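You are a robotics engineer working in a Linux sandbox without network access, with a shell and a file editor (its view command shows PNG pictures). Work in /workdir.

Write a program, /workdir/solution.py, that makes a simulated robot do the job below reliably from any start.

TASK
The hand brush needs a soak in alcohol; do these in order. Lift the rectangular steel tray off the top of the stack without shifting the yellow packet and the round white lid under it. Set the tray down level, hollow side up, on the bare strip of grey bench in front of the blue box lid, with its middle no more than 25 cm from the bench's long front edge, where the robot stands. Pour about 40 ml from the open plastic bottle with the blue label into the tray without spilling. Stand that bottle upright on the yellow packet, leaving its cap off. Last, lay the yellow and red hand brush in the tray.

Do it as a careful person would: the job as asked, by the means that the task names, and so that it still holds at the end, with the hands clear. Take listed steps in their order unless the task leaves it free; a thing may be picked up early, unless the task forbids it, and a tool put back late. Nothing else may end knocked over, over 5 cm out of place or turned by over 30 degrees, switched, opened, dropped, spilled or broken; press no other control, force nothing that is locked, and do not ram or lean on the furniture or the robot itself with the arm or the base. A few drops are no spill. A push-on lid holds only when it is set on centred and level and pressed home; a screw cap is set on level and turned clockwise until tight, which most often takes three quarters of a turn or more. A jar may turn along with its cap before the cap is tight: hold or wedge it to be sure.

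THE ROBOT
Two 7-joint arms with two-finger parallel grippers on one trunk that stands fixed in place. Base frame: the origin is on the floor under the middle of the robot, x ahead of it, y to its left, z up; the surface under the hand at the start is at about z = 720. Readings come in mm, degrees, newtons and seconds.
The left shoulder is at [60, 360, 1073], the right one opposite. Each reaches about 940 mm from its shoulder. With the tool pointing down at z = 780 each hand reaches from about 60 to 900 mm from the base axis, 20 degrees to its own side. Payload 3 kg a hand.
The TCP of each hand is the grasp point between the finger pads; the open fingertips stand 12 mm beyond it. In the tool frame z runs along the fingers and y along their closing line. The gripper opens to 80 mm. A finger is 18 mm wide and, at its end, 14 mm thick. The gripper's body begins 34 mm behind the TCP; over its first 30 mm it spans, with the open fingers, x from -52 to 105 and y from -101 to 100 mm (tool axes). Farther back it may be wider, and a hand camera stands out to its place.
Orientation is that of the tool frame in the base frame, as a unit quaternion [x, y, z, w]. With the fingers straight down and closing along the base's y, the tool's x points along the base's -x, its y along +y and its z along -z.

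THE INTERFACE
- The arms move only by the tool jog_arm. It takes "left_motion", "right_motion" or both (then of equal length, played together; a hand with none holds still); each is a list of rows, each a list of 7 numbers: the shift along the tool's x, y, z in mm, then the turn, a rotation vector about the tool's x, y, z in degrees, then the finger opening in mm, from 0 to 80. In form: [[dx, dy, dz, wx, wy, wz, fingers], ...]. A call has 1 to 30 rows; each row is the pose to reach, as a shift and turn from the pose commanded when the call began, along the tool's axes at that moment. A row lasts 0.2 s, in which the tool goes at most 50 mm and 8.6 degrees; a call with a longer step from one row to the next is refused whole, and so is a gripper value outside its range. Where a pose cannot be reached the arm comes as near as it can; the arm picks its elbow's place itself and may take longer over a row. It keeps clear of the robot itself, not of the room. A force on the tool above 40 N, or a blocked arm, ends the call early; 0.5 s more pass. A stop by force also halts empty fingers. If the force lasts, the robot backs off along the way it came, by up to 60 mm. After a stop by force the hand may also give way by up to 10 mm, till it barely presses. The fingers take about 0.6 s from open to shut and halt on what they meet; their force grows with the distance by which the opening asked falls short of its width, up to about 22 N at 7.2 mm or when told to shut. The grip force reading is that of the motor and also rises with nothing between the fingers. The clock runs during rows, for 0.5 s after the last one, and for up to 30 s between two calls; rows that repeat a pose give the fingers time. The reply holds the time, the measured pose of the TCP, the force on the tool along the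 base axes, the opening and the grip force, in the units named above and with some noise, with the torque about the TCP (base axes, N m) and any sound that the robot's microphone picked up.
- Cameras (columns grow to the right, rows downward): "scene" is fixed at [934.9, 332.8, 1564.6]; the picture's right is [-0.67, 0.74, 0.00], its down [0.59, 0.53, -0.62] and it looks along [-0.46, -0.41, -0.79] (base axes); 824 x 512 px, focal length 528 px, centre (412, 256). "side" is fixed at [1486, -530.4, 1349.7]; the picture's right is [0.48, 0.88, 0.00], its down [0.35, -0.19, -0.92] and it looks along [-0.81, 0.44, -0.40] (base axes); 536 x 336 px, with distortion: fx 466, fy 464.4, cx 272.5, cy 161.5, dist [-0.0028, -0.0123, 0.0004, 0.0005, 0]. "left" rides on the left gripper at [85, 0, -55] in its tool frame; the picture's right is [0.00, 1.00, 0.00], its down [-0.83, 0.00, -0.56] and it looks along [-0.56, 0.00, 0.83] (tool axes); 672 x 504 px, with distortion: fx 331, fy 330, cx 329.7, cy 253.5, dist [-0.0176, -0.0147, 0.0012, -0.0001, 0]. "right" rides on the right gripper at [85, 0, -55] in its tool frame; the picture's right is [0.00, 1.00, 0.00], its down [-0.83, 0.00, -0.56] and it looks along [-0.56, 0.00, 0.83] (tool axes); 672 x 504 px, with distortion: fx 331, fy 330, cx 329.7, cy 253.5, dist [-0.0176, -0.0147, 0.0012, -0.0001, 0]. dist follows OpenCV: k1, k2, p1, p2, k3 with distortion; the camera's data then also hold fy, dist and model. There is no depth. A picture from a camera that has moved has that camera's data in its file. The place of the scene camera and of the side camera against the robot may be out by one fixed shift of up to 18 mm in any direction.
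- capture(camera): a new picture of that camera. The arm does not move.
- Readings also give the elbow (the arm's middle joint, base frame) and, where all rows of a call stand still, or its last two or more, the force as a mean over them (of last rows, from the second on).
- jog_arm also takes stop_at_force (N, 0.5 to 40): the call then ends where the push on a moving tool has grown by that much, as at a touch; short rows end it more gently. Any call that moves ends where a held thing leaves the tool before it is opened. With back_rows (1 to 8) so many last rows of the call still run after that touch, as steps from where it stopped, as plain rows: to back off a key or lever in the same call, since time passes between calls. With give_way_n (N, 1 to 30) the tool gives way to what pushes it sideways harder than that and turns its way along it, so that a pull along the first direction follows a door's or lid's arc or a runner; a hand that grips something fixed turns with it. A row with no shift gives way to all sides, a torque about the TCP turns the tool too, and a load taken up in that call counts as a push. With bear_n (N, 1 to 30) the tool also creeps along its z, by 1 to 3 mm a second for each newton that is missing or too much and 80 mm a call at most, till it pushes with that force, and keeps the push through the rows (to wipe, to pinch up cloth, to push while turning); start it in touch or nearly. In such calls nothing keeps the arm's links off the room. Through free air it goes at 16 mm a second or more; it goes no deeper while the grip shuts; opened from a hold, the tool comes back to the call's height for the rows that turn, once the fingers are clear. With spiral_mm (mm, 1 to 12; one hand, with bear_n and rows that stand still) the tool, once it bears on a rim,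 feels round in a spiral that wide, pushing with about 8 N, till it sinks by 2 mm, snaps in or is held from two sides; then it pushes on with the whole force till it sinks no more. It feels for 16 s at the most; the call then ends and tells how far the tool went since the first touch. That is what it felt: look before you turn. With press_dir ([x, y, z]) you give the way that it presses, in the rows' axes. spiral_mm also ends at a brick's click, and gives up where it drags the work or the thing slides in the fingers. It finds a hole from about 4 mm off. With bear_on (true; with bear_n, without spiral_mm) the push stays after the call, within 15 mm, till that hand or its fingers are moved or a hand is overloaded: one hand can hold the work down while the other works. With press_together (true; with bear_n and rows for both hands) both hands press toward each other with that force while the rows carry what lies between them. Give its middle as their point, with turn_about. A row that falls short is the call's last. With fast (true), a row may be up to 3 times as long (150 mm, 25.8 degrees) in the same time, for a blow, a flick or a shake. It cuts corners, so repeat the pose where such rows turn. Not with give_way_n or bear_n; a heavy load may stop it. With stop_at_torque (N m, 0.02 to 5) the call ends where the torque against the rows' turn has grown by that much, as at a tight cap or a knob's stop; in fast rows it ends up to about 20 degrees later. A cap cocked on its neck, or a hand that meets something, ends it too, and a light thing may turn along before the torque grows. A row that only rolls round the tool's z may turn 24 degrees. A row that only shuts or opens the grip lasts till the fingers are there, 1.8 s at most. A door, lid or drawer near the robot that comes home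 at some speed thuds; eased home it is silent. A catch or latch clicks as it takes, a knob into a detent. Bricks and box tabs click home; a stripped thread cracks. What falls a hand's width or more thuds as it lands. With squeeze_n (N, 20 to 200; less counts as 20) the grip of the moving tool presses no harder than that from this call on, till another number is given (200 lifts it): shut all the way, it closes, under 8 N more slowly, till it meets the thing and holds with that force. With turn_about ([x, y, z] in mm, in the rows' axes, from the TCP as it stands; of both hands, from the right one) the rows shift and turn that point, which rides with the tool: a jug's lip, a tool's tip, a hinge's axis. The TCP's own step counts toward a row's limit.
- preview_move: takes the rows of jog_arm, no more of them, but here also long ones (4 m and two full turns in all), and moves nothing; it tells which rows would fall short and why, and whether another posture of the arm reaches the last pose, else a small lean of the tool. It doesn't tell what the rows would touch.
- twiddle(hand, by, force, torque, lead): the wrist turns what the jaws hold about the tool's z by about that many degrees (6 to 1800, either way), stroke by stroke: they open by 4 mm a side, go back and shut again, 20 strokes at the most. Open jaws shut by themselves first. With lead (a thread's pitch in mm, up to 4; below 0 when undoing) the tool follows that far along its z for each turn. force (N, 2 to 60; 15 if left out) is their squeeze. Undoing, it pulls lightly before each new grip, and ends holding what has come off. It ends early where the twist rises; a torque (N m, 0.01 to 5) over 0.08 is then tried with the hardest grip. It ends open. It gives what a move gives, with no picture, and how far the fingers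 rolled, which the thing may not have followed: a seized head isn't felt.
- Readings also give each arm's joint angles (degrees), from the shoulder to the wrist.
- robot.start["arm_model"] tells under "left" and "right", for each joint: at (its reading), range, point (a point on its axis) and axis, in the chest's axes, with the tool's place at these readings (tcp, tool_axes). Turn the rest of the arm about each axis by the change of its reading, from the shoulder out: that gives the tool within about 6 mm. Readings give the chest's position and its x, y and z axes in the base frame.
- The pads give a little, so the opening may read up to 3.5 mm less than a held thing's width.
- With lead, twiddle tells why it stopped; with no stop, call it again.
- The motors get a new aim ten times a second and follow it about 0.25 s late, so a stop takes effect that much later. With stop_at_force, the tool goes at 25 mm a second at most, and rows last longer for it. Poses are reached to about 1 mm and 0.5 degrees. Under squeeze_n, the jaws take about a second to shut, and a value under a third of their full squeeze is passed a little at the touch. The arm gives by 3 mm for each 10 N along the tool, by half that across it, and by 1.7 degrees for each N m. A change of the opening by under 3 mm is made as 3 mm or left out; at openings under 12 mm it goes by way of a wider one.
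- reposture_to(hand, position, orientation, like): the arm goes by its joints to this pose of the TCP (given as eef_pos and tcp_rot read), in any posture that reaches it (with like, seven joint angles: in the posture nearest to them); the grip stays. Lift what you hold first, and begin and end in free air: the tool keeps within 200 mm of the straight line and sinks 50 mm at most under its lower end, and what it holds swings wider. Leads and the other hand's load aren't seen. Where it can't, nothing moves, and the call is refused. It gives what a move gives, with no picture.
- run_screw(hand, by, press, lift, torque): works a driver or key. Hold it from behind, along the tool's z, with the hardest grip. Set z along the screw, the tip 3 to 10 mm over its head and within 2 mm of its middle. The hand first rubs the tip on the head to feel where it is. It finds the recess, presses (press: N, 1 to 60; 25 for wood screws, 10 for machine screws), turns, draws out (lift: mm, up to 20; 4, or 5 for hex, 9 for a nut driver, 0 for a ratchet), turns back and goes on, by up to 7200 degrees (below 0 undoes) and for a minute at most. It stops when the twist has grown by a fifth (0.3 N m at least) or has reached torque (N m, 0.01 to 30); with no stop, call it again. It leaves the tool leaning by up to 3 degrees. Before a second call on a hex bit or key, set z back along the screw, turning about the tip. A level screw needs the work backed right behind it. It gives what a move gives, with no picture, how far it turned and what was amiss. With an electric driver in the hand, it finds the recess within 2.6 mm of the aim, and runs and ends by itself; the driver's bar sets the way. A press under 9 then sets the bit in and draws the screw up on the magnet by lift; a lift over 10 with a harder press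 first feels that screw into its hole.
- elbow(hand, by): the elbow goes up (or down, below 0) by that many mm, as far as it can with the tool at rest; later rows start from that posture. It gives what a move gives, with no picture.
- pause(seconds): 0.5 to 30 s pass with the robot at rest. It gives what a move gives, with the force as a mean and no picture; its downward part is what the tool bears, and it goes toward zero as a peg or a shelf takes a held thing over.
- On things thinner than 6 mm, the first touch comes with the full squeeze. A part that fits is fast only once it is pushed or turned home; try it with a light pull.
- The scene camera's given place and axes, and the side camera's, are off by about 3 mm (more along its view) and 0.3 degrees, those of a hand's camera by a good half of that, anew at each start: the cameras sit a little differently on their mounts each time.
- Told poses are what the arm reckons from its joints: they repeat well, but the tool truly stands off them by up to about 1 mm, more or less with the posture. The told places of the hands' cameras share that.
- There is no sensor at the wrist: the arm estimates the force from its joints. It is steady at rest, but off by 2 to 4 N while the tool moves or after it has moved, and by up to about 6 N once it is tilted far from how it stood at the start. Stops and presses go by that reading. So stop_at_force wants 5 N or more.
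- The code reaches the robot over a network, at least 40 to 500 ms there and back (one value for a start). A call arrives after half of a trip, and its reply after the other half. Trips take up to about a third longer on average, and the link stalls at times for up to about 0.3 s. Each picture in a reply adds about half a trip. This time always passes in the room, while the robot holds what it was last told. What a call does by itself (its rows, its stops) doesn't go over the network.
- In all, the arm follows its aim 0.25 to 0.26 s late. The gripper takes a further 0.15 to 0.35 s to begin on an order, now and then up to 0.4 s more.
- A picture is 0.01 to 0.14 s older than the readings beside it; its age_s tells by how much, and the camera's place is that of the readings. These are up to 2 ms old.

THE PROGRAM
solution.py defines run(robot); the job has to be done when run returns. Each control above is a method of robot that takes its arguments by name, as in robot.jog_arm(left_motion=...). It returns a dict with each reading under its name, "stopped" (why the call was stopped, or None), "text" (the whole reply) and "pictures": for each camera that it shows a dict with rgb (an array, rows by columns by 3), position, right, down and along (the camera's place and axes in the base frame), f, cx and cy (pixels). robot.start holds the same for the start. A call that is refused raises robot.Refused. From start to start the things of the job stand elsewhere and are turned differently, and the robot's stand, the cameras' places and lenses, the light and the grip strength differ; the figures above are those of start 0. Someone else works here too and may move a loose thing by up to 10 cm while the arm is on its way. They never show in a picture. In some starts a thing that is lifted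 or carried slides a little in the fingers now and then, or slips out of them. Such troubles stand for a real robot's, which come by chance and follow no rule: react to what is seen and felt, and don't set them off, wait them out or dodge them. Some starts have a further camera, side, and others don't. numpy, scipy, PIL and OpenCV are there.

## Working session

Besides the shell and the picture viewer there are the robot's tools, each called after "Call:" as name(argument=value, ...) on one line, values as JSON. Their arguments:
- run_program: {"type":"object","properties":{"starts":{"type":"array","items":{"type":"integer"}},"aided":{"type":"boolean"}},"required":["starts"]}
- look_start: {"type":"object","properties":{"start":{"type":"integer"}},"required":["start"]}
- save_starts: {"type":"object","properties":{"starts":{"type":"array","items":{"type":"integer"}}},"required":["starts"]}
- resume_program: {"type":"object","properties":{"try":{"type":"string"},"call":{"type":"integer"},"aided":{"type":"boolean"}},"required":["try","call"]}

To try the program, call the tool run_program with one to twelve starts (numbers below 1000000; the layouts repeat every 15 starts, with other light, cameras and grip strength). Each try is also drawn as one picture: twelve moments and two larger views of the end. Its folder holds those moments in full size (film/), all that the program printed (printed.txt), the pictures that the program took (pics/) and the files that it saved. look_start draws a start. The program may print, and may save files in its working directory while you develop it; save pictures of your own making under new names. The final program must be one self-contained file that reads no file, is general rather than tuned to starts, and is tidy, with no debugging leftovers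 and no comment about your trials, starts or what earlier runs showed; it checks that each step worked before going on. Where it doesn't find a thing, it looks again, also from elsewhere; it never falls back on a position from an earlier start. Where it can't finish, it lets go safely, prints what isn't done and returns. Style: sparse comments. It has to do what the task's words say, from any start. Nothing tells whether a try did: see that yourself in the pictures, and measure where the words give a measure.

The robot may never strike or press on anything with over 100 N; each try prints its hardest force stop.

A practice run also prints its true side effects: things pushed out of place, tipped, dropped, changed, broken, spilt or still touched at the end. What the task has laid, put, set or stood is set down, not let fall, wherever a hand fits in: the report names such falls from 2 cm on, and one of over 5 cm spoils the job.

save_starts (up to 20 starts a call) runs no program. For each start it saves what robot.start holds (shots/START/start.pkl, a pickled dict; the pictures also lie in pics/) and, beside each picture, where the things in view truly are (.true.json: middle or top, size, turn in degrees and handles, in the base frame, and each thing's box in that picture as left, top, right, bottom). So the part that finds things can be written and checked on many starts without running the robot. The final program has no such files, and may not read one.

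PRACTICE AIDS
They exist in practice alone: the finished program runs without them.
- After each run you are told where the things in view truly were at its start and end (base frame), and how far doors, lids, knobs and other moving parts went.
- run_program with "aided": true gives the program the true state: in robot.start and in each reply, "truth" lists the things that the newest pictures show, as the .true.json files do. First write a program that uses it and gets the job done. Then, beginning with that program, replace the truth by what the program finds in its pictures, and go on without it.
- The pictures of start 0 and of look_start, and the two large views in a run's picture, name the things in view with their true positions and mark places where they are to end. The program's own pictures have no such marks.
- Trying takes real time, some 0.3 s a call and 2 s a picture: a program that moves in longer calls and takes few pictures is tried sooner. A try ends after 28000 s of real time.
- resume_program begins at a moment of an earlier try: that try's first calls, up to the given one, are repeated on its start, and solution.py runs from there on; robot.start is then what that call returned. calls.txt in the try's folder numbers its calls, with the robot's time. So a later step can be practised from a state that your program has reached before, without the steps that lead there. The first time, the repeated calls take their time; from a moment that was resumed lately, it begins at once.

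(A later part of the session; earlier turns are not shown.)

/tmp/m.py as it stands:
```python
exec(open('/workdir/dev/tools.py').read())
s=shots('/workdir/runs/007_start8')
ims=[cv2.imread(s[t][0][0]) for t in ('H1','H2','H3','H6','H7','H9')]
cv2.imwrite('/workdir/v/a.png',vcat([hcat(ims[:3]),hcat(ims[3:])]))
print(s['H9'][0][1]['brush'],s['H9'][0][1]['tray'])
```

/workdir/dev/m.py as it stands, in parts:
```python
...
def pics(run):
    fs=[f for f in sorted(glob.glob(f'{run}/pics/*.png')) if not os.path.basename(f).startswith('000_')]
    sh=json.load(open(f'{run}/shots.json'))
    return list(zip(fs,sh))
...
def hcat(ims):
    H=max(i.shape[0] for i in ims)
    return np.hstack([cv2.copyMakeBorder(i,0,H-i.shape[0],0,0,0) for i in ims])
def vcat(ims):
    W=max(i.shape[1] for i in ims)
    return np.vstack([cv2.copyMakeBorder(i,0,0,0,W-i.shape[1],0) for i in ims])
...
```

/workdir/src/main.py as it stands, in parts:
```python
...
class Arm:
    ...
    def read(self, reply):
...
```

```bash
cd /workdir; sed -n 420,800p src/main.py
```

```text
            tcp, frame, points, axes = self.forward(q)
            error = np.r_[(p - tcp) / 300, Rot.from_matrix(R @ frame.T).as_rotvec()]
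            J = np.vstack([np.cross(axes, tcp - points).T / 300, axes.T])
            inverse = J.T @ np.linalg.inv(J @ J.T + 1e-3 * np.eye(6))
            dq = inverse @ error
            if k < 50:
                dq += (np.eye(7) - inverse @ J) @ (0.2 * np.radians(rest - q) - 0.3 * ((q - middle) / half) ** 9)
            q = np.clip(q + np.degrees(dq) * 0.3 / max(0.3, np.abs(dq).max()), self.low, self.high)
        return q, np.abs(error).max() < 5e-3


class Arm:
    def __init__(self, robot, name, rest):
        self.robot, self.name, self.rest = robot, name, np.array(rest, float)
        self.chain = Chain(robot.start, name)
        self.opening = 80
        self.held_width = 0
        self.camera_error = np.zeros(3)
        self.read(robot.start)

    def read(self, reply):
        self.p = np.array(reply[self.name + '_eef_pos'], float)
        self.R = Rot.from_quat(reply[self.name + '_tcp_rot']).as_matrix()
        self.width = reply[self.name + '_gripper_width']
        self.stopped = reply['stopped']
        narrower = self.held_width - self.width > max(1.3, 0.2 * self.held_width)
        if self.held_width and (narrower or 'left the tool' in str(self.stopped)):
            self.held_width = 0
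            raise Dropped(f'a thing slipped out of the {self.name} hand')

    def look(self):
        view = View(self.robot.capture(camera=self.name)['pictures'][self.name])
        view.pos += self.camera_error @ view.axes
        view.tool = self.p, self.R
        return view

    def calibrate(self, views):
        """Corrects the camera's place by where the open finger pads show in its pictures."""
        def pads(error, view, guess):
            return placed(OPEN_PADS, view.tool[0] - error @ view.axes, view.tool[1])

        error, fit = snap(views, pads, [0, 0, 0], [2.5] * 3, faint=10)
        if fit > 0.4:
            self.camera_error += error
            for view in views:
                view.pos += error @ view.axes

    def reaches(self, p, R):
        return self.chain.solve(p, R, self.rest)[1]

    def pause(self, seconds):
        self.read(self.robot.pause(seconds=seconds))

    def follow(self, poses, step=35, turn=7, slack=10, **guard):
        """Goes through the poses; with a guard, tells whether a touch ended the way."""
        path = [(self.p, self.R)]
        for p, R in poses:
            p0, R0 = path[-1]
            d, w = p - p0, Rot.from_matrix(R0.T @ R).as_rotvec(degrees=True)
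            n = math.ceil(max(np.linalg.norm(d) / step, np.linalg.norm(w) / turn, 1))
            path += [(p0 + d * k / n, R0 @ Rot.from_rotvec(w * k / n, degrees=True).as_matrix()) for k in range(1, n + 1)]
        for i in range(1, len(path), 30):
            p0, R0 = path[i - 1]
            rows = [[*(R0.T @ (p - p0)).tolist(), *Rot.from_matrix(R0.T @ R).as_rotvec(degrees=True).tolist(), self.opening]
                    for p, R in path[i:i + 30]]
            self.read(self.robot.jog_arm(**{self.name + '_motion': rows}, **guard))
            if self.stopped:
                break
        if not guard and np.linalg.norm(self.p - path[-1][0]) > slack:
            raise Failed(f'the {self.name} arm fell short: {self.stopped or "out of reach"}')
        return bool(self.stopped)

    def move(self, p, R=None, **how):
        return self.follow([(np.asarray(p, float), self.R if R is None else R)], **how)

    def travel(self, p, R):
        """Goes through free air by the joints, into an easy posture."""
        q, _ = self.chain.solve(p, R, self.rest)
        self.read(self.robot.reposture_to(hand=self.name, position=np.asarray(p, float).tolist(),
                                          orientation=Rot.from_matrix(R).as_quat().tolist(), like=q.tolist()))

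    def go(self, p, R):
        """Goes straight through free air, or by the joints where that falls short."""
        try:
            self.move(p, R)
        except Failed:
            self.travel(p, R)

    def lower(self, p, R):
        """Lowers the held thing until it bears, which is expected with the hand at p."""
        for _ in range(2):
            touched = self.move(p - 9 * UP, R, step=1.5, stop_at_force=5)
            if self.p[2] < p[2] + 4:
                break
        return touched

    def set_fingers(self, opening):
        self.opening, self.held_width = opening, 0
        self.follow([(self.p, self.R)] * 3, slack=math.inf)

    def grasp(self, least, most):
        before = self.opening
        self.set_fingers(0)
        if least < self.width < most:
            self.held_width = self.width
        else:
            self.set_fingers(before)
        return self.held_width > 0

    def shed(self, opening, lowest):
        """Opens the fingers; what still hangs in them is first lowered until it bears."""
        self.held_width = 0
        self.pause(1)
        if self.width > 1:
            self.move(at_height(self.p, min(lowest, self.p[2])), step=3, stop_at_force=5)
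        self.set_fingers(opening)

    def withdraw(self, z):
        self.move(self.p - 40 * self.R[:, 2], step=10, slack=25)
        self.move(at_height(self.p + [25, 0, 0], max(z, self.p[2])), slack=40)
        self.opening = 80


class HeldBottle:
    """The bottle's pose in the hand, followed by the hand's camera since it may slide."""

    def __init__(self, arm, foot, heading):
        self.arm = arm
        self.mouth = arm.R.T @ (foot + 150 * UP - arm.p)
        self.axes = arm.R.T @ rot(UP, heading)
        self.slide = np.zeros(5)
        self.slid = self.lost = False
        view = arm.look()
        self.eye, self.eye_axes = arm.R.T @ (view.pos - arm.p), view.axes @ arm.R

    def in_hand(self, slide):
        axes = Rot.from_rotvec([0, *slide[3:]], degrees=True).as_matrix() @ self.axes
        return self.mouth + slide[:3] - 150 * axes[:, 2], axes

    def pose(self, slide=None):
        foot, axes = self.in_hand(self.slide if slide is None else slide)
        return self.arm.p + self.arm.R @ foot, self.arm.R @ axes

    def hand_for(self, foot, axes):
        foot_in_hand, axes_in_hand = self.in_hand(self.slide)
        R = axes @ axes_in_hand.T
        return foot - R @ foot_in_hand, R

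    def outline(self, slide, view, guess):
        foot, axes = self.pose(guess)
        return placed(bottle_outline(axes.T @ (view.pos - foot), 75), *self.pose(slide))

    def check(self):
        down = np.r_[-self.in_hand(self.slide)[1][:, 2], 0, 0]
        for sunk, spread in ((0, 1), (0, 2), (12, 2), (24, 2), (36, 2), (0, 3)):
            view = self.arm.look()
            view.pos, view.axes = self.arm.p + self.arm.R @ self.eye, self.eye_axes @ self.arm.R.T
            slide, fit = snap([view], self.outline, self.slide + sunk * down, spread * np.array([3, 1, 3, 4, 1]), 4 + spread)
            self.lost = fit < 0.24
            if not self.lost:
                self.slid = np.linalg.norm(slide[:3] - self.slide[:3]) > 0.6
                # The angle shows best while the bottle is upright.
                if self.slid:
                    self.slide = slide
                elif tilt_of(self.pose()[1]) < 10:
                    self.slide = (self.slide + slide) / 2
                return view
        raise Retake('the bottle cannot be made out in the hand')

    def loose(self):
        """Whether it is out of sight, has swung far, or has sunk till the pads reach its shoulder."""
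        foot, axes = self.in_hand(self.slide)
        return self.lost or abs(self.slide[3]) > 11 or -foot @ axes[:, 2] > 96

    def level_signs(self):
        view = self.check()
        foot, axes = self.pose()
        return level_signs(view, foot, axes[:, 2])


# ---------------------------------------------------------------- the job

LEFT_LOOKOUTS = [([400, 60, 1040], downward(0, -12)), ([420, 20, 1000], downward(-90, 12)),
                 ([500, -40, 1070], downward(-45)), ([480, 200, 1070], downward(-10, 5))]
RIGHT_LOOKOUTS = [looking(np.array(eye), target) for eye, target in (
    ([400, -620, 1100], [400, -260, 740]), ([520, -480, 1080], [390, -200, 740]),
    ([330, -700, 1120], [480, -400, 740]), ([420, -430, 1130], [460, -60, 740]))]
LEFT_PARK = [480, 490, 1020], downward(-90)
RIGHT_PARK = [420, -380, 1000], sideways(100, 15)
BOTTLE_AREA = [450, -230, BENCH], [260, 420]
POUR_HEADING = 128
STAND_HEADING = 110
CARRY_HEIGHT = PACKET_TOP + 14


class Job:
    def __init__(self, robot):
        self.robot = robot
        self.left = Arm(robot, 'left', [15, 10, 10, 140, 0, 40, 0])
        self.right = Arm(robot, 'right', [-15, 25, 0, 130, 50, 90, 10])
        self.stack = self.goal = self.along = self.edge = self.across = None
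        self.tray = self.tray_axes = self.foot = self.bottle = self.first_level = None
        self.signs = []

    def ground(self, p):
        return at_height(p, PACKET_TOP if apart(p, self.stack) < 55 else BENCH)

    def survey(self):
        """Finds the stack, the bottle, the bench's edge and the blue lid, and picks the tray's place."""
        above, views = [], []
        for k, (left, right) in enumerate(zip(LEFT_LOOKOUTS, RIGHT_LOOKOUTS)):
            self.right.travel(*right)
            self.left.travel(*left)
            above.append(self.left.look())
            views += [above[-1], self.right.look()]
            if k == 0:
                continue
            if k == 1:
                self.left.calibrate(views[::2])
                self.right.calibrate(views[1::2])
            tray = find_tray(above[-2:], [430, 20], 230, [PACKET_TOP + RIM_HEIGHT])
            edge = tray and find_front_edge(views, tray[0])
            self.foot = find_bottle(views[-4:], *BOTTLE_AREA)
            blue = [p for view in views for p in view.patches(['blue'], np.array([700, 100, BENCH]), 500, 5)[:1]]
            lid = max(blue, key=len, default=[])
            if edge and self.foot is not None and len(lid) > 800:
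                self.stack = self.tray = tray[0]
                self.edge, self.across = edge
                self.along = np.cross(UP, self.across)
                first, last = np.percentile((lid - self.edge) @ self.along, [1, 99])
                sideways_mm = np.clip((self.stack - self.edge) @ self.along + 215, first + 70, last - 70)
                self.goal = self.edge + 165 * self.across + sideways_mm * self.along + RIM_HEIGHT * UP
                return
        raise Failed('the tray, the bottle, the bench edge and the blue lid were not all found')

    def locate_bottle(self):
        near = [looking(self.foot + offset, self.foot + 50 * UP)
                for offset in ([0, -320, 390], [130, -270, 370], [-90, -290, 400])]
        views = []
        for lookouts, area in ((near, (self.foot, [150, 150])), (RIGHT_LOOKOUTS, BOTTLE_AREA)):
            for pose in lookouts:
                if self.right.reaches(*pose):
                    self.right.travel(*pose)
                    views.append(self.right.look())
                    foot = find_bottle(views[-3:], *area) if len(views) > 1 else None
                    if foot is not None:
                        self.foot = foot
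                        return
        raise Failed('no standing bottle was found')

    def locate_tray(self):
        heights = np.linspace(BENCH, PACKET_TOP, 3) + RIM_HEIGHT
        for offset, z, heading, reach in (([0, 0], 940, -90, 130), ([50, 30], 1000, -40, 180),
                                          ([30, 90], 1060, -90, 240), ([60, -60], 1060, 0, 240)):
            self.left.go(at_height(np.maximum(self.tray[:2] + offset, [370, -180]), z), downward(heading))
            view = self.left.look()
            found = find_tray([view], self.tray, reach, heights, least=0.47)
            if found:
                self.tray, self.tray_axes = found
                return view
        raise Failed('the tray was not found')

    def tray_grasp(self):
        """A pinch on the tray's wall that keeps clear of bottle and stack, and the hand's pose to set it down."""
        bottle = np.vstack([arc(27, z, np.arange(0, 360, 20))[:, :3] for z in range(10, 151, 20)]) + self.foot
        stack = np.vstack([arc(r, z, np.arange(0, 360, 10))[:, :3] for r, z in ((78, 12), (65, 42), (35, 42))])
        stack += at_height(self.stack, BENCH)
        turn = wrapped(bearing(self.along) - bearing(self.tray_axes[:, 0]), 180)
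        shift = rot(UP, bearing(self.tray_axes[:, 0]) + turn) @ self.tray_axes.T
        options = []
        for wall in (0, 90, 180, 270):
            out, half = flat(wall), 63.5 if wall % 180 == 0 else 43.5
            for heading in (wall - 90, wall + 90):
                p = self.tray + self.tray_axes @ (half * out + 2 * UP)
                R = self.tray_axes @ rot(np.cross(UP, out), 8) @ downward(heading)
                there = self.goal + shift @ (p - self.tray), shift @ R
                gap = min(hand_gap(p, R, 26, bottle) - 15, 4 * hand_gap(p, R, 26, stack), 15)
                wrist = max(abs(wrapped(bearing(-M[:, 0]) + 60)) for M in (R, there[1]))
                cost = 0.04 * wrist + 0.2 * half - (self.tray_axes @ out)[0] - gap
                options.append((cost, (p, R), there))
        for _, here, there in sorted(options, key=lambda option: option[0]):
            if self.left.reaches(*here) and self.left.reaches(*there):
                return here, there
        raise Failed('the tray is out of reach')

    def carry_tray(self):
        arm = self.left
        (p, R), (goal, goal_R) = self.tray_grasp()
        arm.opening = 26
        arm.go(at_height(p, arm.p[2]), R)
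        arm.move(p - 45 * R[:, 2], R)
        angles = Rot.from_matrix(self.tray_axes).as_euler('ZYX', degrees=True)
        seen, fit = snap([arm.look()], posed_rim, [*self.tray, *angles], [2, 2, 2, 1, 1, 1], faint=10)
        if fit < 0.35 or apart(seen, self.tray) > 5:
            return False
        arm.move(p, R, step=10)
        if not arm.grasp(0.9, 6):
            return False
        z = PACKET_TOP + RIM_HEIGHT + 30
        held = arm.R.T @ (self.tray - arm.p)
        try:
            arm.move(at_height(p, z), R, step=6)
            arm.move(at_height(goal, z), goal_R, step=20, turn=4)
            arm.move(goal + 16 * UP, goal_R, step=10)
            arm.lower(goal, goal_R)
            return True
        except Dropped:
            return False
        finally:
            self.tray = arm.p + arm.R @ held

    def place_tray(self):
        set_down = False
        for _ in range(10):
            view = self.locate_tray()
            level = abs(self.tray[2] - self.goal[2]) < 7 and tilt_of(self.tray_axes) < 5
            if set_down and level and apart(self.tray, self.goal) < 30:
                packet = find_packet(view, self.stack)
                self.stack = self.stack if packet is None else packet
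                self.watch_from([0, 0, 0])
                return
            if self.tray[2] > PACKET_TOP + 10 and tilt_of(self.tray_axes) < 5 and apart(self.tray, self.stack) > 40:
                self.stack = self.tray
            if snap([self.right.look()], standing_bottle, self.foot, [3, 3, 1])[1] < 0.2:
                self.locate_bottle()
                self.right.travel(*RIGHT_LOOKOUTS[0])
            set_down = self.carry_tray()
            self.left.set_fingers(24)
            self.left.withdraw(900)
        raise Failed('the tray did not come to lie level at its place')

    def tray_astray(self):
        return apart(self.tray, self.goal) > 60

    def approach_bottle(self, heading):
        """Closes in on the bottle, looking on the way; tells whether it ended between the fingers."""
        arm, R, views, way = self.right, sideways(heading, 15), [], []
        for back, z, step in ((153, 218, 35), (153, 118, 35), (113, 113, 20), (63, 93, 20), (3, 88, 10)):
            way.append((self.ground(self.foot) + z * UP - back * flat(heading), R))
            arm.move(*way[-1], step=step)
            views.append(arm.look())
            seen, fit = snap(views[-1:], standing_bottle, self.foot, [3, 3, 1])
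            if fit < 0.21 or apart(seen, self.foot) > 12:
                break
            if len(views) > 1:
                self.foot = snap(views, standing_bottle, self.foot, [3, 3, 1])[0]
        else:
            if arm.grasp(47, 58):
                self.signs = [level_signs(view, self.foot) for view in views]
                return True
        arm.follow(way[::-1], step=20)
        return False

    def bottle_heading(self):
        depth = (self.foot - self.edge) @ self.across
        return bearing(self.across) + np.interp(depth, [10, 160, 240, 330], [112, 90, 72, 45])

    def take_bottle(self):
        for _ in range(5):
            heading = self.bottle_heading()
            if self.approach_bottle(heading):
                self.bottle = HeldBottle(self.right, self.foot, heading)
                self.bottle.check()
                self.right.move(self.right.p + 15 * UP, step=5)
                self.right.move(*self.bottle.hand_for(at_height(self.foot, CARRY_HEIGHT), rot(UP, heading)), step=12)
                self.bottle.check()
                return
            self.locate_bottle()
        raise Failed('the bottle could not be gripped')

    def shed_bottle(self):
        self.foot, self.bottle = self.ground(self.bottle.pose()[0]), None
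        self.right.shed(80, self.foot[2] + 90)
        self.right.move(self.right.p + 130 * UP)

    def put_bottle_back(self):
        if tilt_of(self.bottle.pose()[1]) > 15:
            self.tip(0, 3.7)
        self.carry_bottle(at_height(self.foot, CARRY_HEIGHT), self.bottle_heading())
        try:
            self.set_bottle_down(self.ground(self.foot), self.bottle_heading())
```

```bash
cd /workdir; sed -n 800,1130p src/main.py
```

```text
            self.set_bottle_down(self.ground(self.foot), self.bottle_heading())
        except Retake:
            self.shed_bottle()

    def with_bottle(self, action):
        """Does the action with the bottle in hand, taking it anew if it slips or the tray has to be put right."""
        for _ in range(14):
            try:
                if self.bottle is None:
                    if self.tray_astray():
                        self.place_tray()
                    self.take_bottle()
                if not self.bottle.loose() and not self.tray_astray():
                    return action()
                self.put_bottle_back()
            except Retake:
                pass
            except Dropped:
                self.shed_bottle()
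                self.locate_bottle()
        raise Failed('the bottle keeps slipping')

    def carry_bottle(self, foot, heading):
        """Carries the bottle upright, round the back of the stack rather than over it."""
        here, axes = self.bottle.pose()
        spots = [foot]
        if min(apart(here, self.stack), apart(foot, self.stack)) > 60:
            a, b = bearing(here - self.stack), bearing(foot - self.stack)
            turns = sorted((t for t in (-45, 0, 45) if min(a, b) + 10 < t < max(a, b) - 10), reverse=bool(a > b))
            spots = [at_height(self.stack + 140 * flat(t), foot[2]) for t in turns] + spots
        headings = np.linspace(bearing(axes[:, 0]), heading, len(spots) + 1)[1:]
        self.right.follow([self.bottle.hand_for(p, rot(UP, h)) for p, h in zip(spots, headings)], step=20, turn=4)

    def watch_from(self, offset):
        p = at_height(self.tray, 945) + [15, 150, 0] + offset
        if np.linalg.norm(p - self.left.p) > 15:
            self.left.go(p, downward(-90))

    def spot_tray(self, view):
        found = find_tray([view], self.tray, 130, [BENCH + RIM_HEIGHT], least=0.33)
        if found:
            self.tray, self.tray_axes = found
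        return bool(found)

    def watch_tray(self):
        """Looks for the tray on the bench with the left hand; tells how far it has moved."""
        before = self.tray
        for offset in ([0, 0, 0], [70, 0, 30], [-20, 30, 70]):
            self.watch_from(offset)
            if self.spot_tray(self.left.look()):
                return apart(before, self.tray)
        raise Failed('the tray is not where it was set down')

    def pouring(self, tilt):
        """The bottle's pose at this tilt: upright beside the tray, and from 50 degrees on with its lip over it."""
        ahead = flat(POUR_HEADING)
        axes = rot(UP, POUR_HEADING) @ rot([0, 1, 0], tilt)
        floor = 24 if apart(self.tray - 155 * ahead, self.stack) > 110 else 50
        t, early = math.radians(tilt), max(0, 1 - tilt / 50)
        z = max(150 * math.cos(t) + 13 * math.sin(t) + floor, 42) + 32 * early
        lip = at_height(self.tray, BENCH + z) - (5 + 100 * early) * ahead
        return lip - axes @ [14, 0, 150], axes

    def tilt_now(self):
        axis = self.bottle.pose()[1][:, 2]
        return math.degrees(math.atan2(axis @ flat(POUR_HEADING), axis[2]))

    def tip(self, end, pace):
        start = self.tilt_now()
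        tilts = np.linspace(start, end, math.ceil(abs(end - start) / pace) + 1)
        self.right.follow([self.bottle.hand_for(*self.pouring(t)) for t in (*tilts[1:], end)], step=20, turn=4.5)

    def drain(self, goal):
        """Tips the bottle to the goal tilt and lets it run out; gives up if it slides in the fingers."""
        for short, pace in ((36, 4), (20, 2), (8, 1.5), (4.5, 0.6), (2.3, 0.4), (0.7, 0.4)):
            self.tip(goal - short, pace)
            self.bottle.check()
            if self.bottle.slid or short == 36 and self.watch_tray() > 8:
                return False
        # Each move ends a little off its aim, so the rest goes in small steps.
        for _ in range(10):
            if self.tilt_now() < goal - 0.17:
                self.tip(self.tilt_now() + 0.15, 0.4)
        self.right.pause(5)
        self.bottle.check()
        return not self.bottle.slid

    def settled_signs(self):
        """Holds the bottle upright and looks at its level."""
        self.bottle.check()
        self.right.move(*self.bottle.hand_for(*self.pouring(0)), step=10, turn=2)
        self.right.pause(2)
        return [self.bottle.level_signs() for _ in range(2)]

    def check_for_pouring(self):
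        self.watch_tray()
        if self.bottle.loose() or self.tray_astray():
            raise Retake('the bottle or the tray has shifted')

    def dose(self):
        self.check_for_pouring()
        self.carry_bottle(self.pouring(0)[0], POUR_HEADING)
        for _ in range(4):
            self.signs += self.settled_signs()
            self.first_level = self.first_level or read_level(self.signs)
            if self.first_level:
                break
        else:
            raise Failed('the level in the bottle cannot be read')
        wanted = self.first_level - DOSE_ML / ML_PER_MM
        goal = tilt_leaving(wanted)
        for _ in range(8):
            self.check_for_pouring()
            drained = self.drain(goal)
            self.tip(0, 3.7)
            level = read_level(self.settled_signs(), wanted - 12, self.first_level + 3)
            missing = (level - wanted) * ML_PER_MM if level else 0 if drained else DOSE_ML
            if missing < (6 if drained else 1):
                return level or wanted
            if drained:
                goal += min(1.0, 0.7 * (tilt_leaving(wanted) - tilt_leaving(level)))
        raise Failed('too little ran out of the bottle')

    def pour(self):
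        level = self.with_bottle(self.dose)
        print(f'Poured about {(self.first_level - level) * ML_PER_MM:.0f} ml.')

    def set_bottle_down(self, spot, heading):
        """Stands the bottle on the spot and backs off; gives the pictures taken on the way."""
        arm, upright = self.right, rot(UP, heading)
        self.bottle.check()
        arm.move(*self.bottle.hand_for(spot + 9 * UP, upright), step=8, turn=2)
        self.bottle.check()
        arm.lower(*self.bottle.hand_for(spot, upright))
        arm.set_fingers(80)
        self.bottle, p, views = None, arm.p, []
        for back, up in ((60, 5), (110, 25), (150, 30)):
            arm.move(p - back * flat(heading) + up * UP, step=15)
            views.append(arm.look())
        return views

    def bring_to_packet(self):
        spot = at_height(self.stack, PACKET_TOP)
        for offset in ([0, 0, 0], [0, 0, 0], [60, 0, 50], [-20, -30, 80], [0, -70, 110]):
            self.carry_bottle(at_height(spot, CARRY_HEIGHT), STAND_HEADING)
            self.watch_from(offset)
            packet = find_packet(self.left.look(), spot)
            if packet is not None and apart(packet, spot) < 12:
                break
            spot = spot if packet is None else packet
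        else:
            raise Failed('the yellow packet was not found')
        return spot, self.set_bottle_down(spot, STAND_HEADING)

    def stand_bottle(self):
        spot, views = self.with_bottle(self.bring_to_packet)
        foot, fit = snap(views, standing_bottle, spot, [4, 4, 1])
        self.right.go(*RIGHT_PARK)
        if fit < 0.22 or apart(foot, spot) > 15:
            raise Failed('the bottle is not seen upright on the packet')

    def locate_brush(self, near):
        """The brush's grip and head direction, and the view that shows them."""
        arm = self.left
        for lookout in (None, ([560, 180, 1060], downward(-10, 5)), ([480, 300, 1070], downward(-60)),
                        ([640, 60, 1040], downward(-30))):
            if lookout:
                arm.travel(*lookout)
                found = find_brush(arm.look(), np.array([650, 150, BENCH + BRUSH_TOP]), 450)
                near = found and found[0]
            if near is None:
                continue
            poses = [(at_height(near + [dx, -15, 0], 925), downward(-10)) for dx in (-35, 20, -90, -140)]
            for pose in [pose for pose in poses if pose[0][0] > 370 and arm.reaches(*pose)][:1]:
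                arm.travel(*pose)
                view = arm.look()
                found = find_brush(view, at_height(near, BENCH + BRUSH_TOP), 220)
                if found:
                    return *found, view
        raise Failed('the brush was not found')

    def brush_grasp(self, grip, head):
        """The hand's pose across the brush's head, slanted no more than its reach demands."""
        bottom = max(grip[2] - BRUSH_TOP, BENCH)
        middle = at_height(grip + 32 * head, bottom + BRUSH_TOP - 2.5)
        # Where the tray's wall runs between the fingers, their tips stay above it.
        rim = np.abs((placed(RIM, self.tray, self.tray_axes)[:, :3] - middle) @ rot(UP, bearing(head)))
        floor = max(bottom, BENCH + RIM_HEIGHT + 2) if np.any((rim[:, 0] < 15) & (rim[:, 1] < 39)) else bottom
        shoulder = self.left.chain.points[1]
        outward = unit(at_height(middle - shoulder, 0))
        side = np.sign(np.cross(head, -UP) @ outward)
        ways = sorted((1, -1), key=lambda s: abs(wrapped(bearing(s * head) + 50)))
        slants = [(0, 0)] * (apart(middle, shoulder) < 600) + [(12, 7), (13, 12), (15, 13), (17, 14), (20, 14)]
        for lean, swing in slants:
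            for way in ways:
                R = rot(head, lean * side) @ downward(bearing(way * head), swing)
                tips = grid([-9, 9], [-35, 35], [12]) @ R[2]
                p = middle + R[:, 2] * (max(floor + 1 - tips.min(), bottom + 17) - middle[2]) / R[2, 2]
                if self.left.reaches(p + 3 * outward, R):
                    return p, R
        raise Failed('the brush is out of reach')

    def take_brush(self, grip, head, first):
        """Closes in on the brush and grips it; gives its grip's middle and its head's direction."""
        arm = self.left
        for back, opening in ((120, 80), (45, 42)):
            p, R = self.brush_grasp(grip, head)
            arm.opening = opening
            arm.move(p - back * R[:, 2], R, step=25)
            view = arm.look()
            found = find_brush(view, grip, 160)
            if not found:
                return None
            rays = np.array([(point - v.pos) / (point - v.pos)[2] for point, v in ((grip, first), (found[0], view))])
            split = rays[0] - rays[1]
            rise = split @ (found[0] - grip) / (split @ split + 0.02)
            rise = np.clip(rise, BENCH - grip[2], 60) if abs(rise) > 9 else 0
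            grip, before = found[0] + rise * rays[1], grip + rise * rays[0]
            if apart(grip, before) > 8 or found[1] @ head < 0.97:
                return None
            head = found[1]
        arm.move(*self.brush_grasp(grip, head), step=6, stop_at_force=12)
        return (grip, head) if arm.grasp(20, 40) else None

    def bristle_side(self):
        """For a brush that is held by its faces: along which sign of the tool's y the bristles point."""
        spots = grid(np.arange(-20, 20.0), np.arange(-11, 12.0), [0])
        view = self.left.look()
        back = sample(view.coloured(['red', 'yellow']), view.project(self.left.p + spots @ self.left.R.T))
        return -np.sign(back @ spots[:, 1])

    def brush_release(self, grip, head):
        """The hand's pose that lays the held brush lengthwise into the tray."""
        arm = self.left
        lengthwise = self.tray_axes[:, 0] * np.sign(self.tray_axes[1, 0] * (arm.R[:, 0] @ head))
        turn = rot(UP, bearing(lengthwise) - bearing(head))
        held = arm.p - at_height(grip, max(grip[2] - BRUSH_TOP, BENCH))
        p, R = at_height(self.tray, BENCH + 3) - 54 * lengthwise + turn @ held, turn @ arm.R
        axis, lean = np.cross(UP, R[:, 1]), math.degrees(math.asin(R[2, 1]))
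        if arm.width < 26:
            # It lay on its side; let go leaning, with the handle on the rim, it rolls onto its bristles.
            side = self.bristle_side()
            for roll in (24, 19, 14):
                pose = p + 12 * UP - 8 * side * np.cross(axis, UP), rot(axis, lean + side * roll) @ R
                if arm.reaches(*pose):
                    return pose
        elif grip[2] < BENCH + 13:
            # It lay on its back, so the handle has to slope up over the rim.
            p, R = p + 11 * UP, rot(np.cross(UP, lengthwise), 10) @ R
        # The brush may settle flat against the leaning pads, so half of the lean is taken back.
        return p, rot(axis, lean / 2) @ R

    def carry_brush(self, grip, head):
        arm = self.left
        goal, R = self.brush_release(grip, head)
        arm.move(arm.p + 20 * UP, step=6)
        arm.move(arm.p - 60 * arm.R[:, 2], step=15)
        short = (arm.p - goal) * min(1, 220 / (apart(arm.p, goal) + 1))
        arm.follow([(at_height(goal + short, arm.p[2]), R), (goal + 28 * UP, R), (goal + 14 * UP, R)], step=22)
        arm.lower(goal, R)

    def brush_in_tray(self):
        self.left.go(at_height(self.tray + [0, 30, 0], 930), downward(-90))
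        view = self.left.look()
        if not self.spot_tray(view):
            self.watch_tray()
        found = find_brush(view, self.tray + 11 * UP, 160)
        if not found:
            return False
        grip, head = found
        middle, tip = (np.abs((grip + d * head - self.tray) @ self.tray_axes) for d in (30, 105))
        return max(middle[0] / 45, middle[1] / 25, tip[0] / 62, tip[1] / 32) < 1

    def lay_brush(self):
        arm, near = self.left, None
        self.watch_tray()
        for _ in range(10):
            grip, head, view = self.locate_brush(near)
            held, near = self.take_brush(grip, head, view), grip
            if held:
                try:
                    self.carry_brush(*held)
                    arm.set_fingers(44)
                except Dropped:
                    arm.shed(44, BENCH + 23)
                near = arm.p
            arm.withdraw(900)
            if apart(near, self.tray) < 80 and self.brush_in_tray():
                arm.go(*LEFT_PARK)
                return
        raise Failed('the brush did not come to lie in the tray')

    def let_go(self):
        """Sets down whatever is still held."""
        if self.right.held_width:
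            self.put_bottle_back()
        if self.left.held_width:
            self.left.shed(self.left.width + 18, BENCH + 14)
            self.left.withdraw(900)


def run(robot):
    job = Job(robot)
    steps = [('find the things', job.survey),
             ('move the tray from the stack to the bench', job.place_tray),
             ('pour the alcohol', job.pour),
             ('stand the bottle on the packet', job.stand_bottle),
             ('lay the brush in the tray', job.lay_brush)]
    for k, (_, step) in enumerate(steps):
        try:
            step()
        except (Failed, robot.Refused) as reason:
            print(f'Stopped: {reason}. Not done: {"; ".join(name for name, _ in steps[k:])}.')
            try:
                job.let_go()
            except (Failed, robot.Refused) as trouble:
                print(f'Could not set everything down: {trouble}.')
            return
    print('All steps are done.')
```

```bash
cd /workdir; cat dev/m.py; echo ------; cat /tmp/a.py; echo ------; cat src/debug.py; echo -----; cat build.sh; ls dev; ls runs | wc -l; ls runs/036_start103 runs/036_start103/pics; du -sh runs; df -h . | tail -1
```

```text
import sys,json,glob,pickle,os
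exec(open('/workdir/src/main.py').read())
np.set_printoptions(precision=1,suppress=True,linewidth=200)
def loadpic(f):
    d=json.load(open(f[:-4]+'.json'));d['rgb']=cv2.imread(f)[:,:,::-1];return d
def load(f): return View(loadpic(f))
def pics(run):
    fs=[f for f in sorted(glob.glob(f'{run}/pics/*.png')) if not os.path.basename(f).startswith('000_')]
    sh=json.load(open(f'{run}/shots.json'))
    return list(zip(fs,sh))
def view_of(f,s):
    v=load(f);v.pos=np.array(s['pos']);v.tool=np.array(s['p']),np.array(s['R']);return v
def hcat(ims):
    H=max(i.shape[0] for i in ims)
    return np.hstack([cv2.copyMakeBorder(i,0,H-i.shape[0],0,0,0) for i in ims])
def vcat(ims):
    W=max(i.shape[1] for i in ims)
    return np.vstack([cv2.copyMakeBorder(i,0,0,0,W-i.shape[1],0) for i in ims])
def dots(v,pts,im=None,col=(0,255,0)):
    im=np.ascontiguousarray(v.rgb[:,:,::-1]).astype(np.uint8) if im is None else im
    for p in v.project(pts[:,:3]): cv2.circle(im,tuple(np.round(p).astype(int).tolist()),1,col,-1)
    return im
------
exec(open('/workdir/dev/m.py').read())
P=pics('runs/036_start103'); V=[view_of(f,s) for f,s in P]
for i,e in ((1,[0.48,-2.17,4.43]),(3,[0.48,-2.17,4.43])): V[i].pos+=np.array(e)@V[i].axes
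T=np.array([346,-385,720.])
print('own fits',[ (np.round(x-T,1).tolist(),round(f,2)) for x,f in (snap([v],standing_bottle,T,[3,3,.3]) for v in V)])
for views in (V[:4],V[2:6],V[4:8]):
    near,reach=BOTTLE_AREA
    spots = grid(*(c + np.arange(-r, r, 3.0) for c, r in zip(near, reach)), [near[2]])
    S=[scan(view, bottle_outline(np.array([350, 0, view.pos[2] - near[2]]))[::3], spots, bearing(view.pos - spots), 1.4) for view in views]
    score=sum(S); close=np.linalg.norm(spots-T,axis=1)<8
    print('score at truth %.2f'%score[close].max(),[round(float(s[close].max()),2) for s in S],'best',[(p[:2].tolist(),round(float(score[np.all(spots==p,1)][0]),2)) for p in peaks(spots,score,8,12)])
    foot=snap(views,standing_bottle,spots[close][score[close].argmax()],[3,3,.5],rounds=3)[0]
    print('  ',foot-T,[round(support(v,standing_bottle(foot,v,foot)),2) for v in views])
------


import json as _json, os as _os, pickle as _pickle, sys as _sys
_log = open('dbg.txt', 'a')
def _say(*a):
    print(*a, file=_log, flush=True)
def _fmt(x):
    if isinstance(x, (tuple, list)): return '(' + ', '.join(_fmt(y) for y in x) + ')'
    if isinstance(x, np.ndarray):
        if x.shape == (3, 3): return 'R%s' % np.round(Rot.from_matrix(x).as_euler('ZYX', degrees=True), 1).tolist()
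        return str(np.round(x, 2).tolist()) if x.size < 8 else 'arr'
    if isinstance(x, float): return '%.2f' % x
    return 'view' if isinstance(x, View) else str(x)
def _wrap(owner, name):
    f = getattr(owner, name) if not isinstance(owner, dict) else owner[name]
    def g(*a, **k):
        r = f(*a, **k)
        _say('  >', name, _fmt(r))
        return r
    owner.__setitem__(name, g) if isinstance(owner, dict) else setattr(owner, name, g)
for _n in ('find_tray', 'find_bottle', 'find_packet', 'find_brush', 'find_front_edge', 'read_level', 'tilt_leaving'): _wrap(globals(), _n)
for _n in ('tray_grasp', 'carry_tray', 'approach_bottle', 'take_brush', 'brush_in_tray', 'drain', 'watch_tray'): _wrap(Job, _n)
_snap = snap
def snap(*a, **k):
    r = _snap(*a, **k)
    who = _sys._getframe(1).f_code.co_name
    if who not in ('<listcomp>', 'find_tray', 'find_bottle'): _say('    snap', who, _fmt(r))
    else: _fits.append(round(float(r[1]), 2))
    return r
_fits = []
def _depth():
    n, f = 0, _sys._getframe(1)
    while f: n, f = n + 1, f.f_back
    return n
_read = Arm.read
def _read2(self, reply):
    n = self.name
    if _fits: _say('    fits', sorted(_fits)[::-1][:5]); _fits.clear()
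    who = [f for f in (_sys._getframe(i).f_code.co_name for i in range(1, 7) if _depth() > i) if f not in ('follow', 'move', '_read2', 'g')][0]
    if who != 'look': _say(f"{reply['time']:.0f} {n[0]} {who} {np.round(reply[n + '_eef_pos']).astype(int).tolist()} q={np.round(reply[n + '_joint angles']).astype(int).tolist()} w={reply[n + '_gripper_width']:.1f}", str(reply['stopped'] or '')[:90])
    _read(self, reply)
Arm.read = _read2
_look = Arm.look
_shots = []
def _look2(self):
    v = _look(self)
    who = [_sys._getframe(i).f_code.co_name for i in range(1, 4)]
    _shots.append(dict(who=who, hand=self.name, pos=v.pos.tolist(), p=self.p.tolist(), R=self.R.tolist()))
    _json.dump(_shots, open('shots.json', 'w'))
    _say('    pic', len(_shots), self.name)
    return v
Arm.look = _look2
_ls = level_signs
_walls = []
def level_signs(view, foot, axis=UP):
    wall = arc(26.9 - WALL, 0, bearing(foot - view.pos) + np.arange(-85, 86.0))[:, :3]
    g = sample(view.grey, view.project(foot + wall + LEVELS[::-2, None, None] * axis / axis[2]))
    s = _ls(view, foot, axis)
    _walls.append((np.clip((g - np.median(g)) * 4 + 128, 0, 255).astype(np.uint8), s, _sys._getframe(2).f_code.co_name))
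    _pickle.dump(_walls, open('walls.pkl', 'wb'))
    return s
_sbd = Job.set_bottle_down
def _sbd2(self, spot, heading):
    views = _sbd(self, spot, heading)
    foot, fit = _snap(views, standing_bottle, spot, [4, 4, 1])
    _say('FINAL LEVEL', end_level := read_level([level_signs(v, foot) for v in views]))
    return views
Job.set_bottle_down = _sbd2

_lower = Arm.lower
def _lower2(self, p, R):
    if self.name == 'left': self.look()
    return _lower(self, p, R)
Arm.lower = _lower2

_tip = Job.tip
def _tip2(self, end, pace):
    z = self.right.R[:, 2]
    _say('    tilt %.2f hand %.2f slide %.2f -> %.2f' % (self.tilt_now(), math.degrees(math.atan2(-z[2], z @ flat(POUR_HEADING))), self.bottle.slide[3], end))
    return _tip(self, end, pace)
Job.tip = _tip2
-----
#!/bin/sh
cd /workdir
if [ "$1" = final ]; then cp src/main.py solution.py; else cat src/main.py src/debug.py $1 > solution.py; fi
python3 -m pyflakes src/main.py 2>/dev/null; python3 -c "import ast;ast.parse(open('solution.py').read())"
aid1.py
appr.py
base.py
brushpics.py
cam.py
colour.py
dose.py
dose2.py
ed.py
enh.py
ex1.py
ex2.py
ex3.py
find.py
fit.py
fit_old.py
ik2.py
kin.py
level.py
lv.py
m.py
mont.py
par.py
quiet.py
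slides.py
slides2.py
sum.py
tools.py
two.py
walls.py
173
runs/036_start103:
calls.txt
dbg.txt
film
film.png
pics
printed.txt
shots.json
solution.py

runs/036_start103/pics:
000_left.json
000_left.png
000_right.json
000_right.png
000_scene.json
000_scene.png
000_side.json
000_side.png
003_left.json
003_left.png
004_right.json
004_right.png
008_left.json
008_left.png
009_right.json
009_right.png
014_left.json
014_left.png
015_right.json
015_right.png
019_left.json
019_left.png
020_right.json
020_right.png
4.7G	runs
/dev/vda        252G  6.2G   75G   8% /
```

```bash
cd /workdir; cat dev/sum.py; echo -----; cat dev/two.py; echo -----; cat dev/dose2.py; echo ----; cat runs/036_start103/printed.txt; cat runs/036_start103/dbg.txt | head -50
```

```text
import sys,re,glob
for r in sorted(sum([glob.glob(a) for a in sys.argv[1:]],[]),key=lambda r:(r.split('_')[0],int(r.split('start')[1]))):
    try: t=open(r+'/dbg.txt').read()
    except OSError: continue
    lv=re.findall(r'read_level (\S+)',t);fin=re.findall(r'FINAL LEVEL (\S+)',t)
    tips=re.findall(r'tilt (\S+) hand (\S+) slide (\S+) -> 0.00',t)
    first=[l for l in lv if l!='None'][:1]
    ml=(float(first[0])-float(fin[-1]))*2.067 if first and fin and fin[-1]!='None' else float('nan')
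    print(r.split('/')[-1],'ml %.0f'%ml,'levels',','.join(lv),'goal',re.findall(r'tilt_leaving (\S+)',t)[:1],'tips',[(a,c) for a,b,c in tips],
      'tries t%d b%d br%d'%tuple(len(re.findall('> '+k,t)) for k in('carry_tray','approach_bottle','take_brush')),'drops',t.count('left the tool'),'bw',re.findall(r' l (?:carry_brush|lower) .* w=([1-9]\d\.\d)',t)[::4])
-----
import re,glob,sys
for r in sorted(sum([glob.glob(a) for a in sys.argv[1:]],[])):
    t=open(r+'/dbg.txt').read()
    out=[]
    for m in re.finditer(r'read_level (\S+)|> drain (\S+)\n\s+tilt (\S+) hand \S+ slide (\S+) -> 0.00|FINAL LEVEL (\S+)|approach_bottle (True)',t):
        if m.group(1): out.append('L'+m.group(1))
        elif m.group(2):
            last=re.findall(r'-> (\S+)',t[:m.start()])[-1]
            out.append('[%s aim %s got %s sl %s]'%(m.group(2)[0],last,m.group(3),m.group(4)))
        elif m.group(6): out.append('|')
    first=float([o for o in out if o[0]=='L' and o!='LNone'][0][1:])
    print(r[-2:],'want %.1f'%(first-19.35),' '.join(out))
-----
exec(open('/workdir/dev/m.py').read())
import re
LV=np.arange(25,80,1.); TL=np.array([tilt_leaving(l) for l in LV])
lvl=lambda t: np.interp(-t,-TL,LV)
D=[]
for r in sorted(glob.glob('runs/01[4-9]*')+glob.glob('runs/0[2-9]*')):
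    try: t=open(r+'/dbg.txt').read()
    except OSError: continue
    m=re.search(r'> drain True\n\s+tilt (\S+) hand (\S+) slide (\S+) -> 0.00.*?read_level (\S+)',t,re.S)
    if not m or m.group(4)=='None': continue
    pre=t[:m.start()]
    hold=pre[pre.rfind('approach_bottle True'):]
    seq=re.findall(r'tilt (\S+) hand (\S+) slide (\S+) -> (\S+)',hold)
    tilts=[float(s[0]) for s in seq]
    times=[int(x) for x in re.findall(r'\n(\d+) r (?:tip|pause)',hold)]
    checks=np.array([eval(x) for x,f in re.findall(r'snap check \((\[.*?\]), (\S+)\)',hold) if float(f)>.24])
    up=hold[:hold.rfind('-> ',0,hold.rfind('watch_tray'))]
    nup=len([1 for x,f in re.findall(r'snap check \((\[.*?\]), (\S+)\)',up) if float(f)>.24])
    fin=re.findall(r'FINAL LEVEL (\S+)',t)
    one=t.count('> drain True')==1
    level=float(m.group(4))
    if one and fin and fin[-1]!='None' and abs(float(fin[-1])-level)<2.5: level=(level+float(fin[-1])-.5)/2
    tf=float(m.group(1)); sl=float(m.group(3))
    D.append(dict(run=r[5:],start=int(r.split('start')[1]),tf=tf,sl=sl,level=level,prev=tilts[-1]-tf,prev2=tilts[-2]-tf,dur=times[-1]-times[-5],
      tilted=checks[nup:,3].mean()-sl,up=checks[max(0,nup-3):nup,3].mean()-sl,dx=checks[-4:,0].mean(),dz=checks[-4:,2].mean(),dy=checks[-4:,1].mean(),roll=checks[-4:,4].mean(),hand=float(m.group(2))-tf))
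y=np.array([(lvl(d['tf'])-d['level'])*ML_PER_MM for d in D]); ok=np.array([abs(d['sl'])<1 for d in D])
print(len(D),ok.sum(),'res mean %.2f sd %.2f; slid: %s'%(y[ok].mean(),y[ok].std(),np.round(y[~ok]).tolist()))
def fit(keys):
    A=np.c_[np.ones(len(D)),np.array([[d[k] for k in keys] for d in D])][ok]; A[:,1:]-=A[:,1:].mean(0)
    c=np.linalg.lstsq(A,y[ok],rcond=None)[0]; s=(y[ok]-A@c).std(ddof=A.shape[1]); se=s*np.sqrt(np.diag(np.linalg.inv(A.T@A)))
    print(' '.join('%s %.2f±%.2f'%z for z in zip(['c']+keys,c,se)),'sd %.2f'%s)
for k in ['tf','sl','prev','prev2','dur','tilted','up','dx','dy','dz','roll']: fit([k])
fit(['tf','sl','prev','prev2','dur','tilted','dx','dz'])
by={}
for d,e in zip(D,y): by.setdefault(d['start'],[]).append(round(float(e),1))
print({k:v for k,v in by.items() if len(v)>1})
----
Stopped: the tray, the bottle, the bench edge and the blue lid were not all found. Not done: find the things; move the tray from the stack to the bench; pour the alcohol; stand the bottle on the packet; lay the brush in the tray.
0 l __init__ [621, 175, 1039] q=[12, 9, 7, 112, -1, 59, 19] w=80.1 
0 r __init__ [631, -284, 1039] q=[6, 6, 2, 115, 0, 58, 8] w=80.1 
2 r travel [400, -582, 1006] q=[-36, 21, -19, 116, 42, 118, 23] w=80.1 
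5 l travel [401, 61, 1039] q=[21, -9, 17, 132, 11, 67, 32] w=80.1 
    pic 1 left
    pic 2 right
7 r travel [506, -449, 984] q=[-23, 28, -8, 105, 40, 116, 26] w=80.1 
10 l travel [421, 20, 1000] q=[29, -7, 13, 140, 16, 40, -60] w=80.1 
    pic 3 left
    pic 4 right
    snap calibrate ([0.55, -0.51, -2.09], 0.37)
    snap calibrate ([0.48, -2.17, 4.43], 0.59)
  > find_tray ([380.02, -0.94, 780.95], R[-89.7, 1.7, 2.3])
  > find_front_edge ([241.02, -0.94, 720.0], [1.0, 0.0, 0.0])
  > find_bottle None
    fits [0.63, 0.59, 0.34, 0.34, 0.33]
16 r travel [343, -672, 1024] q=[-44, 15, -28, 122, 50, 111, 29] w=80.1 
20 l travel [500, -40, 1071] q=[29, 8, 14, 108, -2, 64, -1] w=80.1 
    pic 5 left
    pic 6 right
  > find_tray ([379.84, -2.13, 778.33], R[-89.7, 0.3, 0.3])
  > find_front_edge ([238.84, -2.13, 720.0], [1.0, 0.0, 0.0])
  > find_bottle None
    fits [0.47, 0.47, 0.47, 0.21, 0.2]
27 r travel [424, -395, 1036] q=[-24, -5, -12, 145, 58, 98, 34] w=80.1 
30 l travel [480, 200, 1070] q=[13, -19, 8, 141, 2, 54, 9] w=80.1 
    pic 7 left
    pic 8 right
  > find_tray None
  > find_bottle [345.68, -384.82, 719.94]
```

```bash
cd /workdir; cat > /tmp/b.py <<'E'
exec(open('/workdir/dev/m.py').read())
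P=pics('runs/036_start103')
ims=[cv2.resize(cv2.imread(f),None,fx=.6,fy=.6,interpolation=cv2.INTER_AREA) for f,s in P]
cv2.imwrite('/tmp/o.png',vcat([hcat(ims[0::2]),hcat(ims[1::2])]))
E
python3 /tmp/b.py; cat runs/036_start103/calls.txt | head -30; ls runs | sed 's/_start.*//' | uniq -c; ls runs/036_start104
```

```text
1 2.4 s reposture_to
2 4.7 s reposture_to
3 4.9 s capture
4 5.3 s capture
5 6.7 s reposture_to
6 9.9 s reposture_to
7 10.1 s capture
8 10.5 s capture
9 16.4 s reposture_to
10 19.5 s reposture_to
11 19.8 s capture
12 20.1 s capture
13 27.0 s reposture_to
14 29.6 s reposture_to
15 29.9 s capture
16 30.2 s capture
      1 002
      1 003
      1 004
      1 005
      1 006
     12 007
      2 008
      1 009
      4 010
      6 011
      1 012
      7 013
      1 014
     12 015
      1 016
      8 017
      1 018
      1 019
      8 020
      1 021
      1 022
      4 023
      8 024
      1 025
      1 026
      1 027
     12 028
     12 029
     12 030
      6 031
     12 032
     12 033
      2 034
      8 035
     10 036
calls.txt
dbg.txt
film
film.png
pics
printed.txt
shots.json
solution.py
walls.pkl
```

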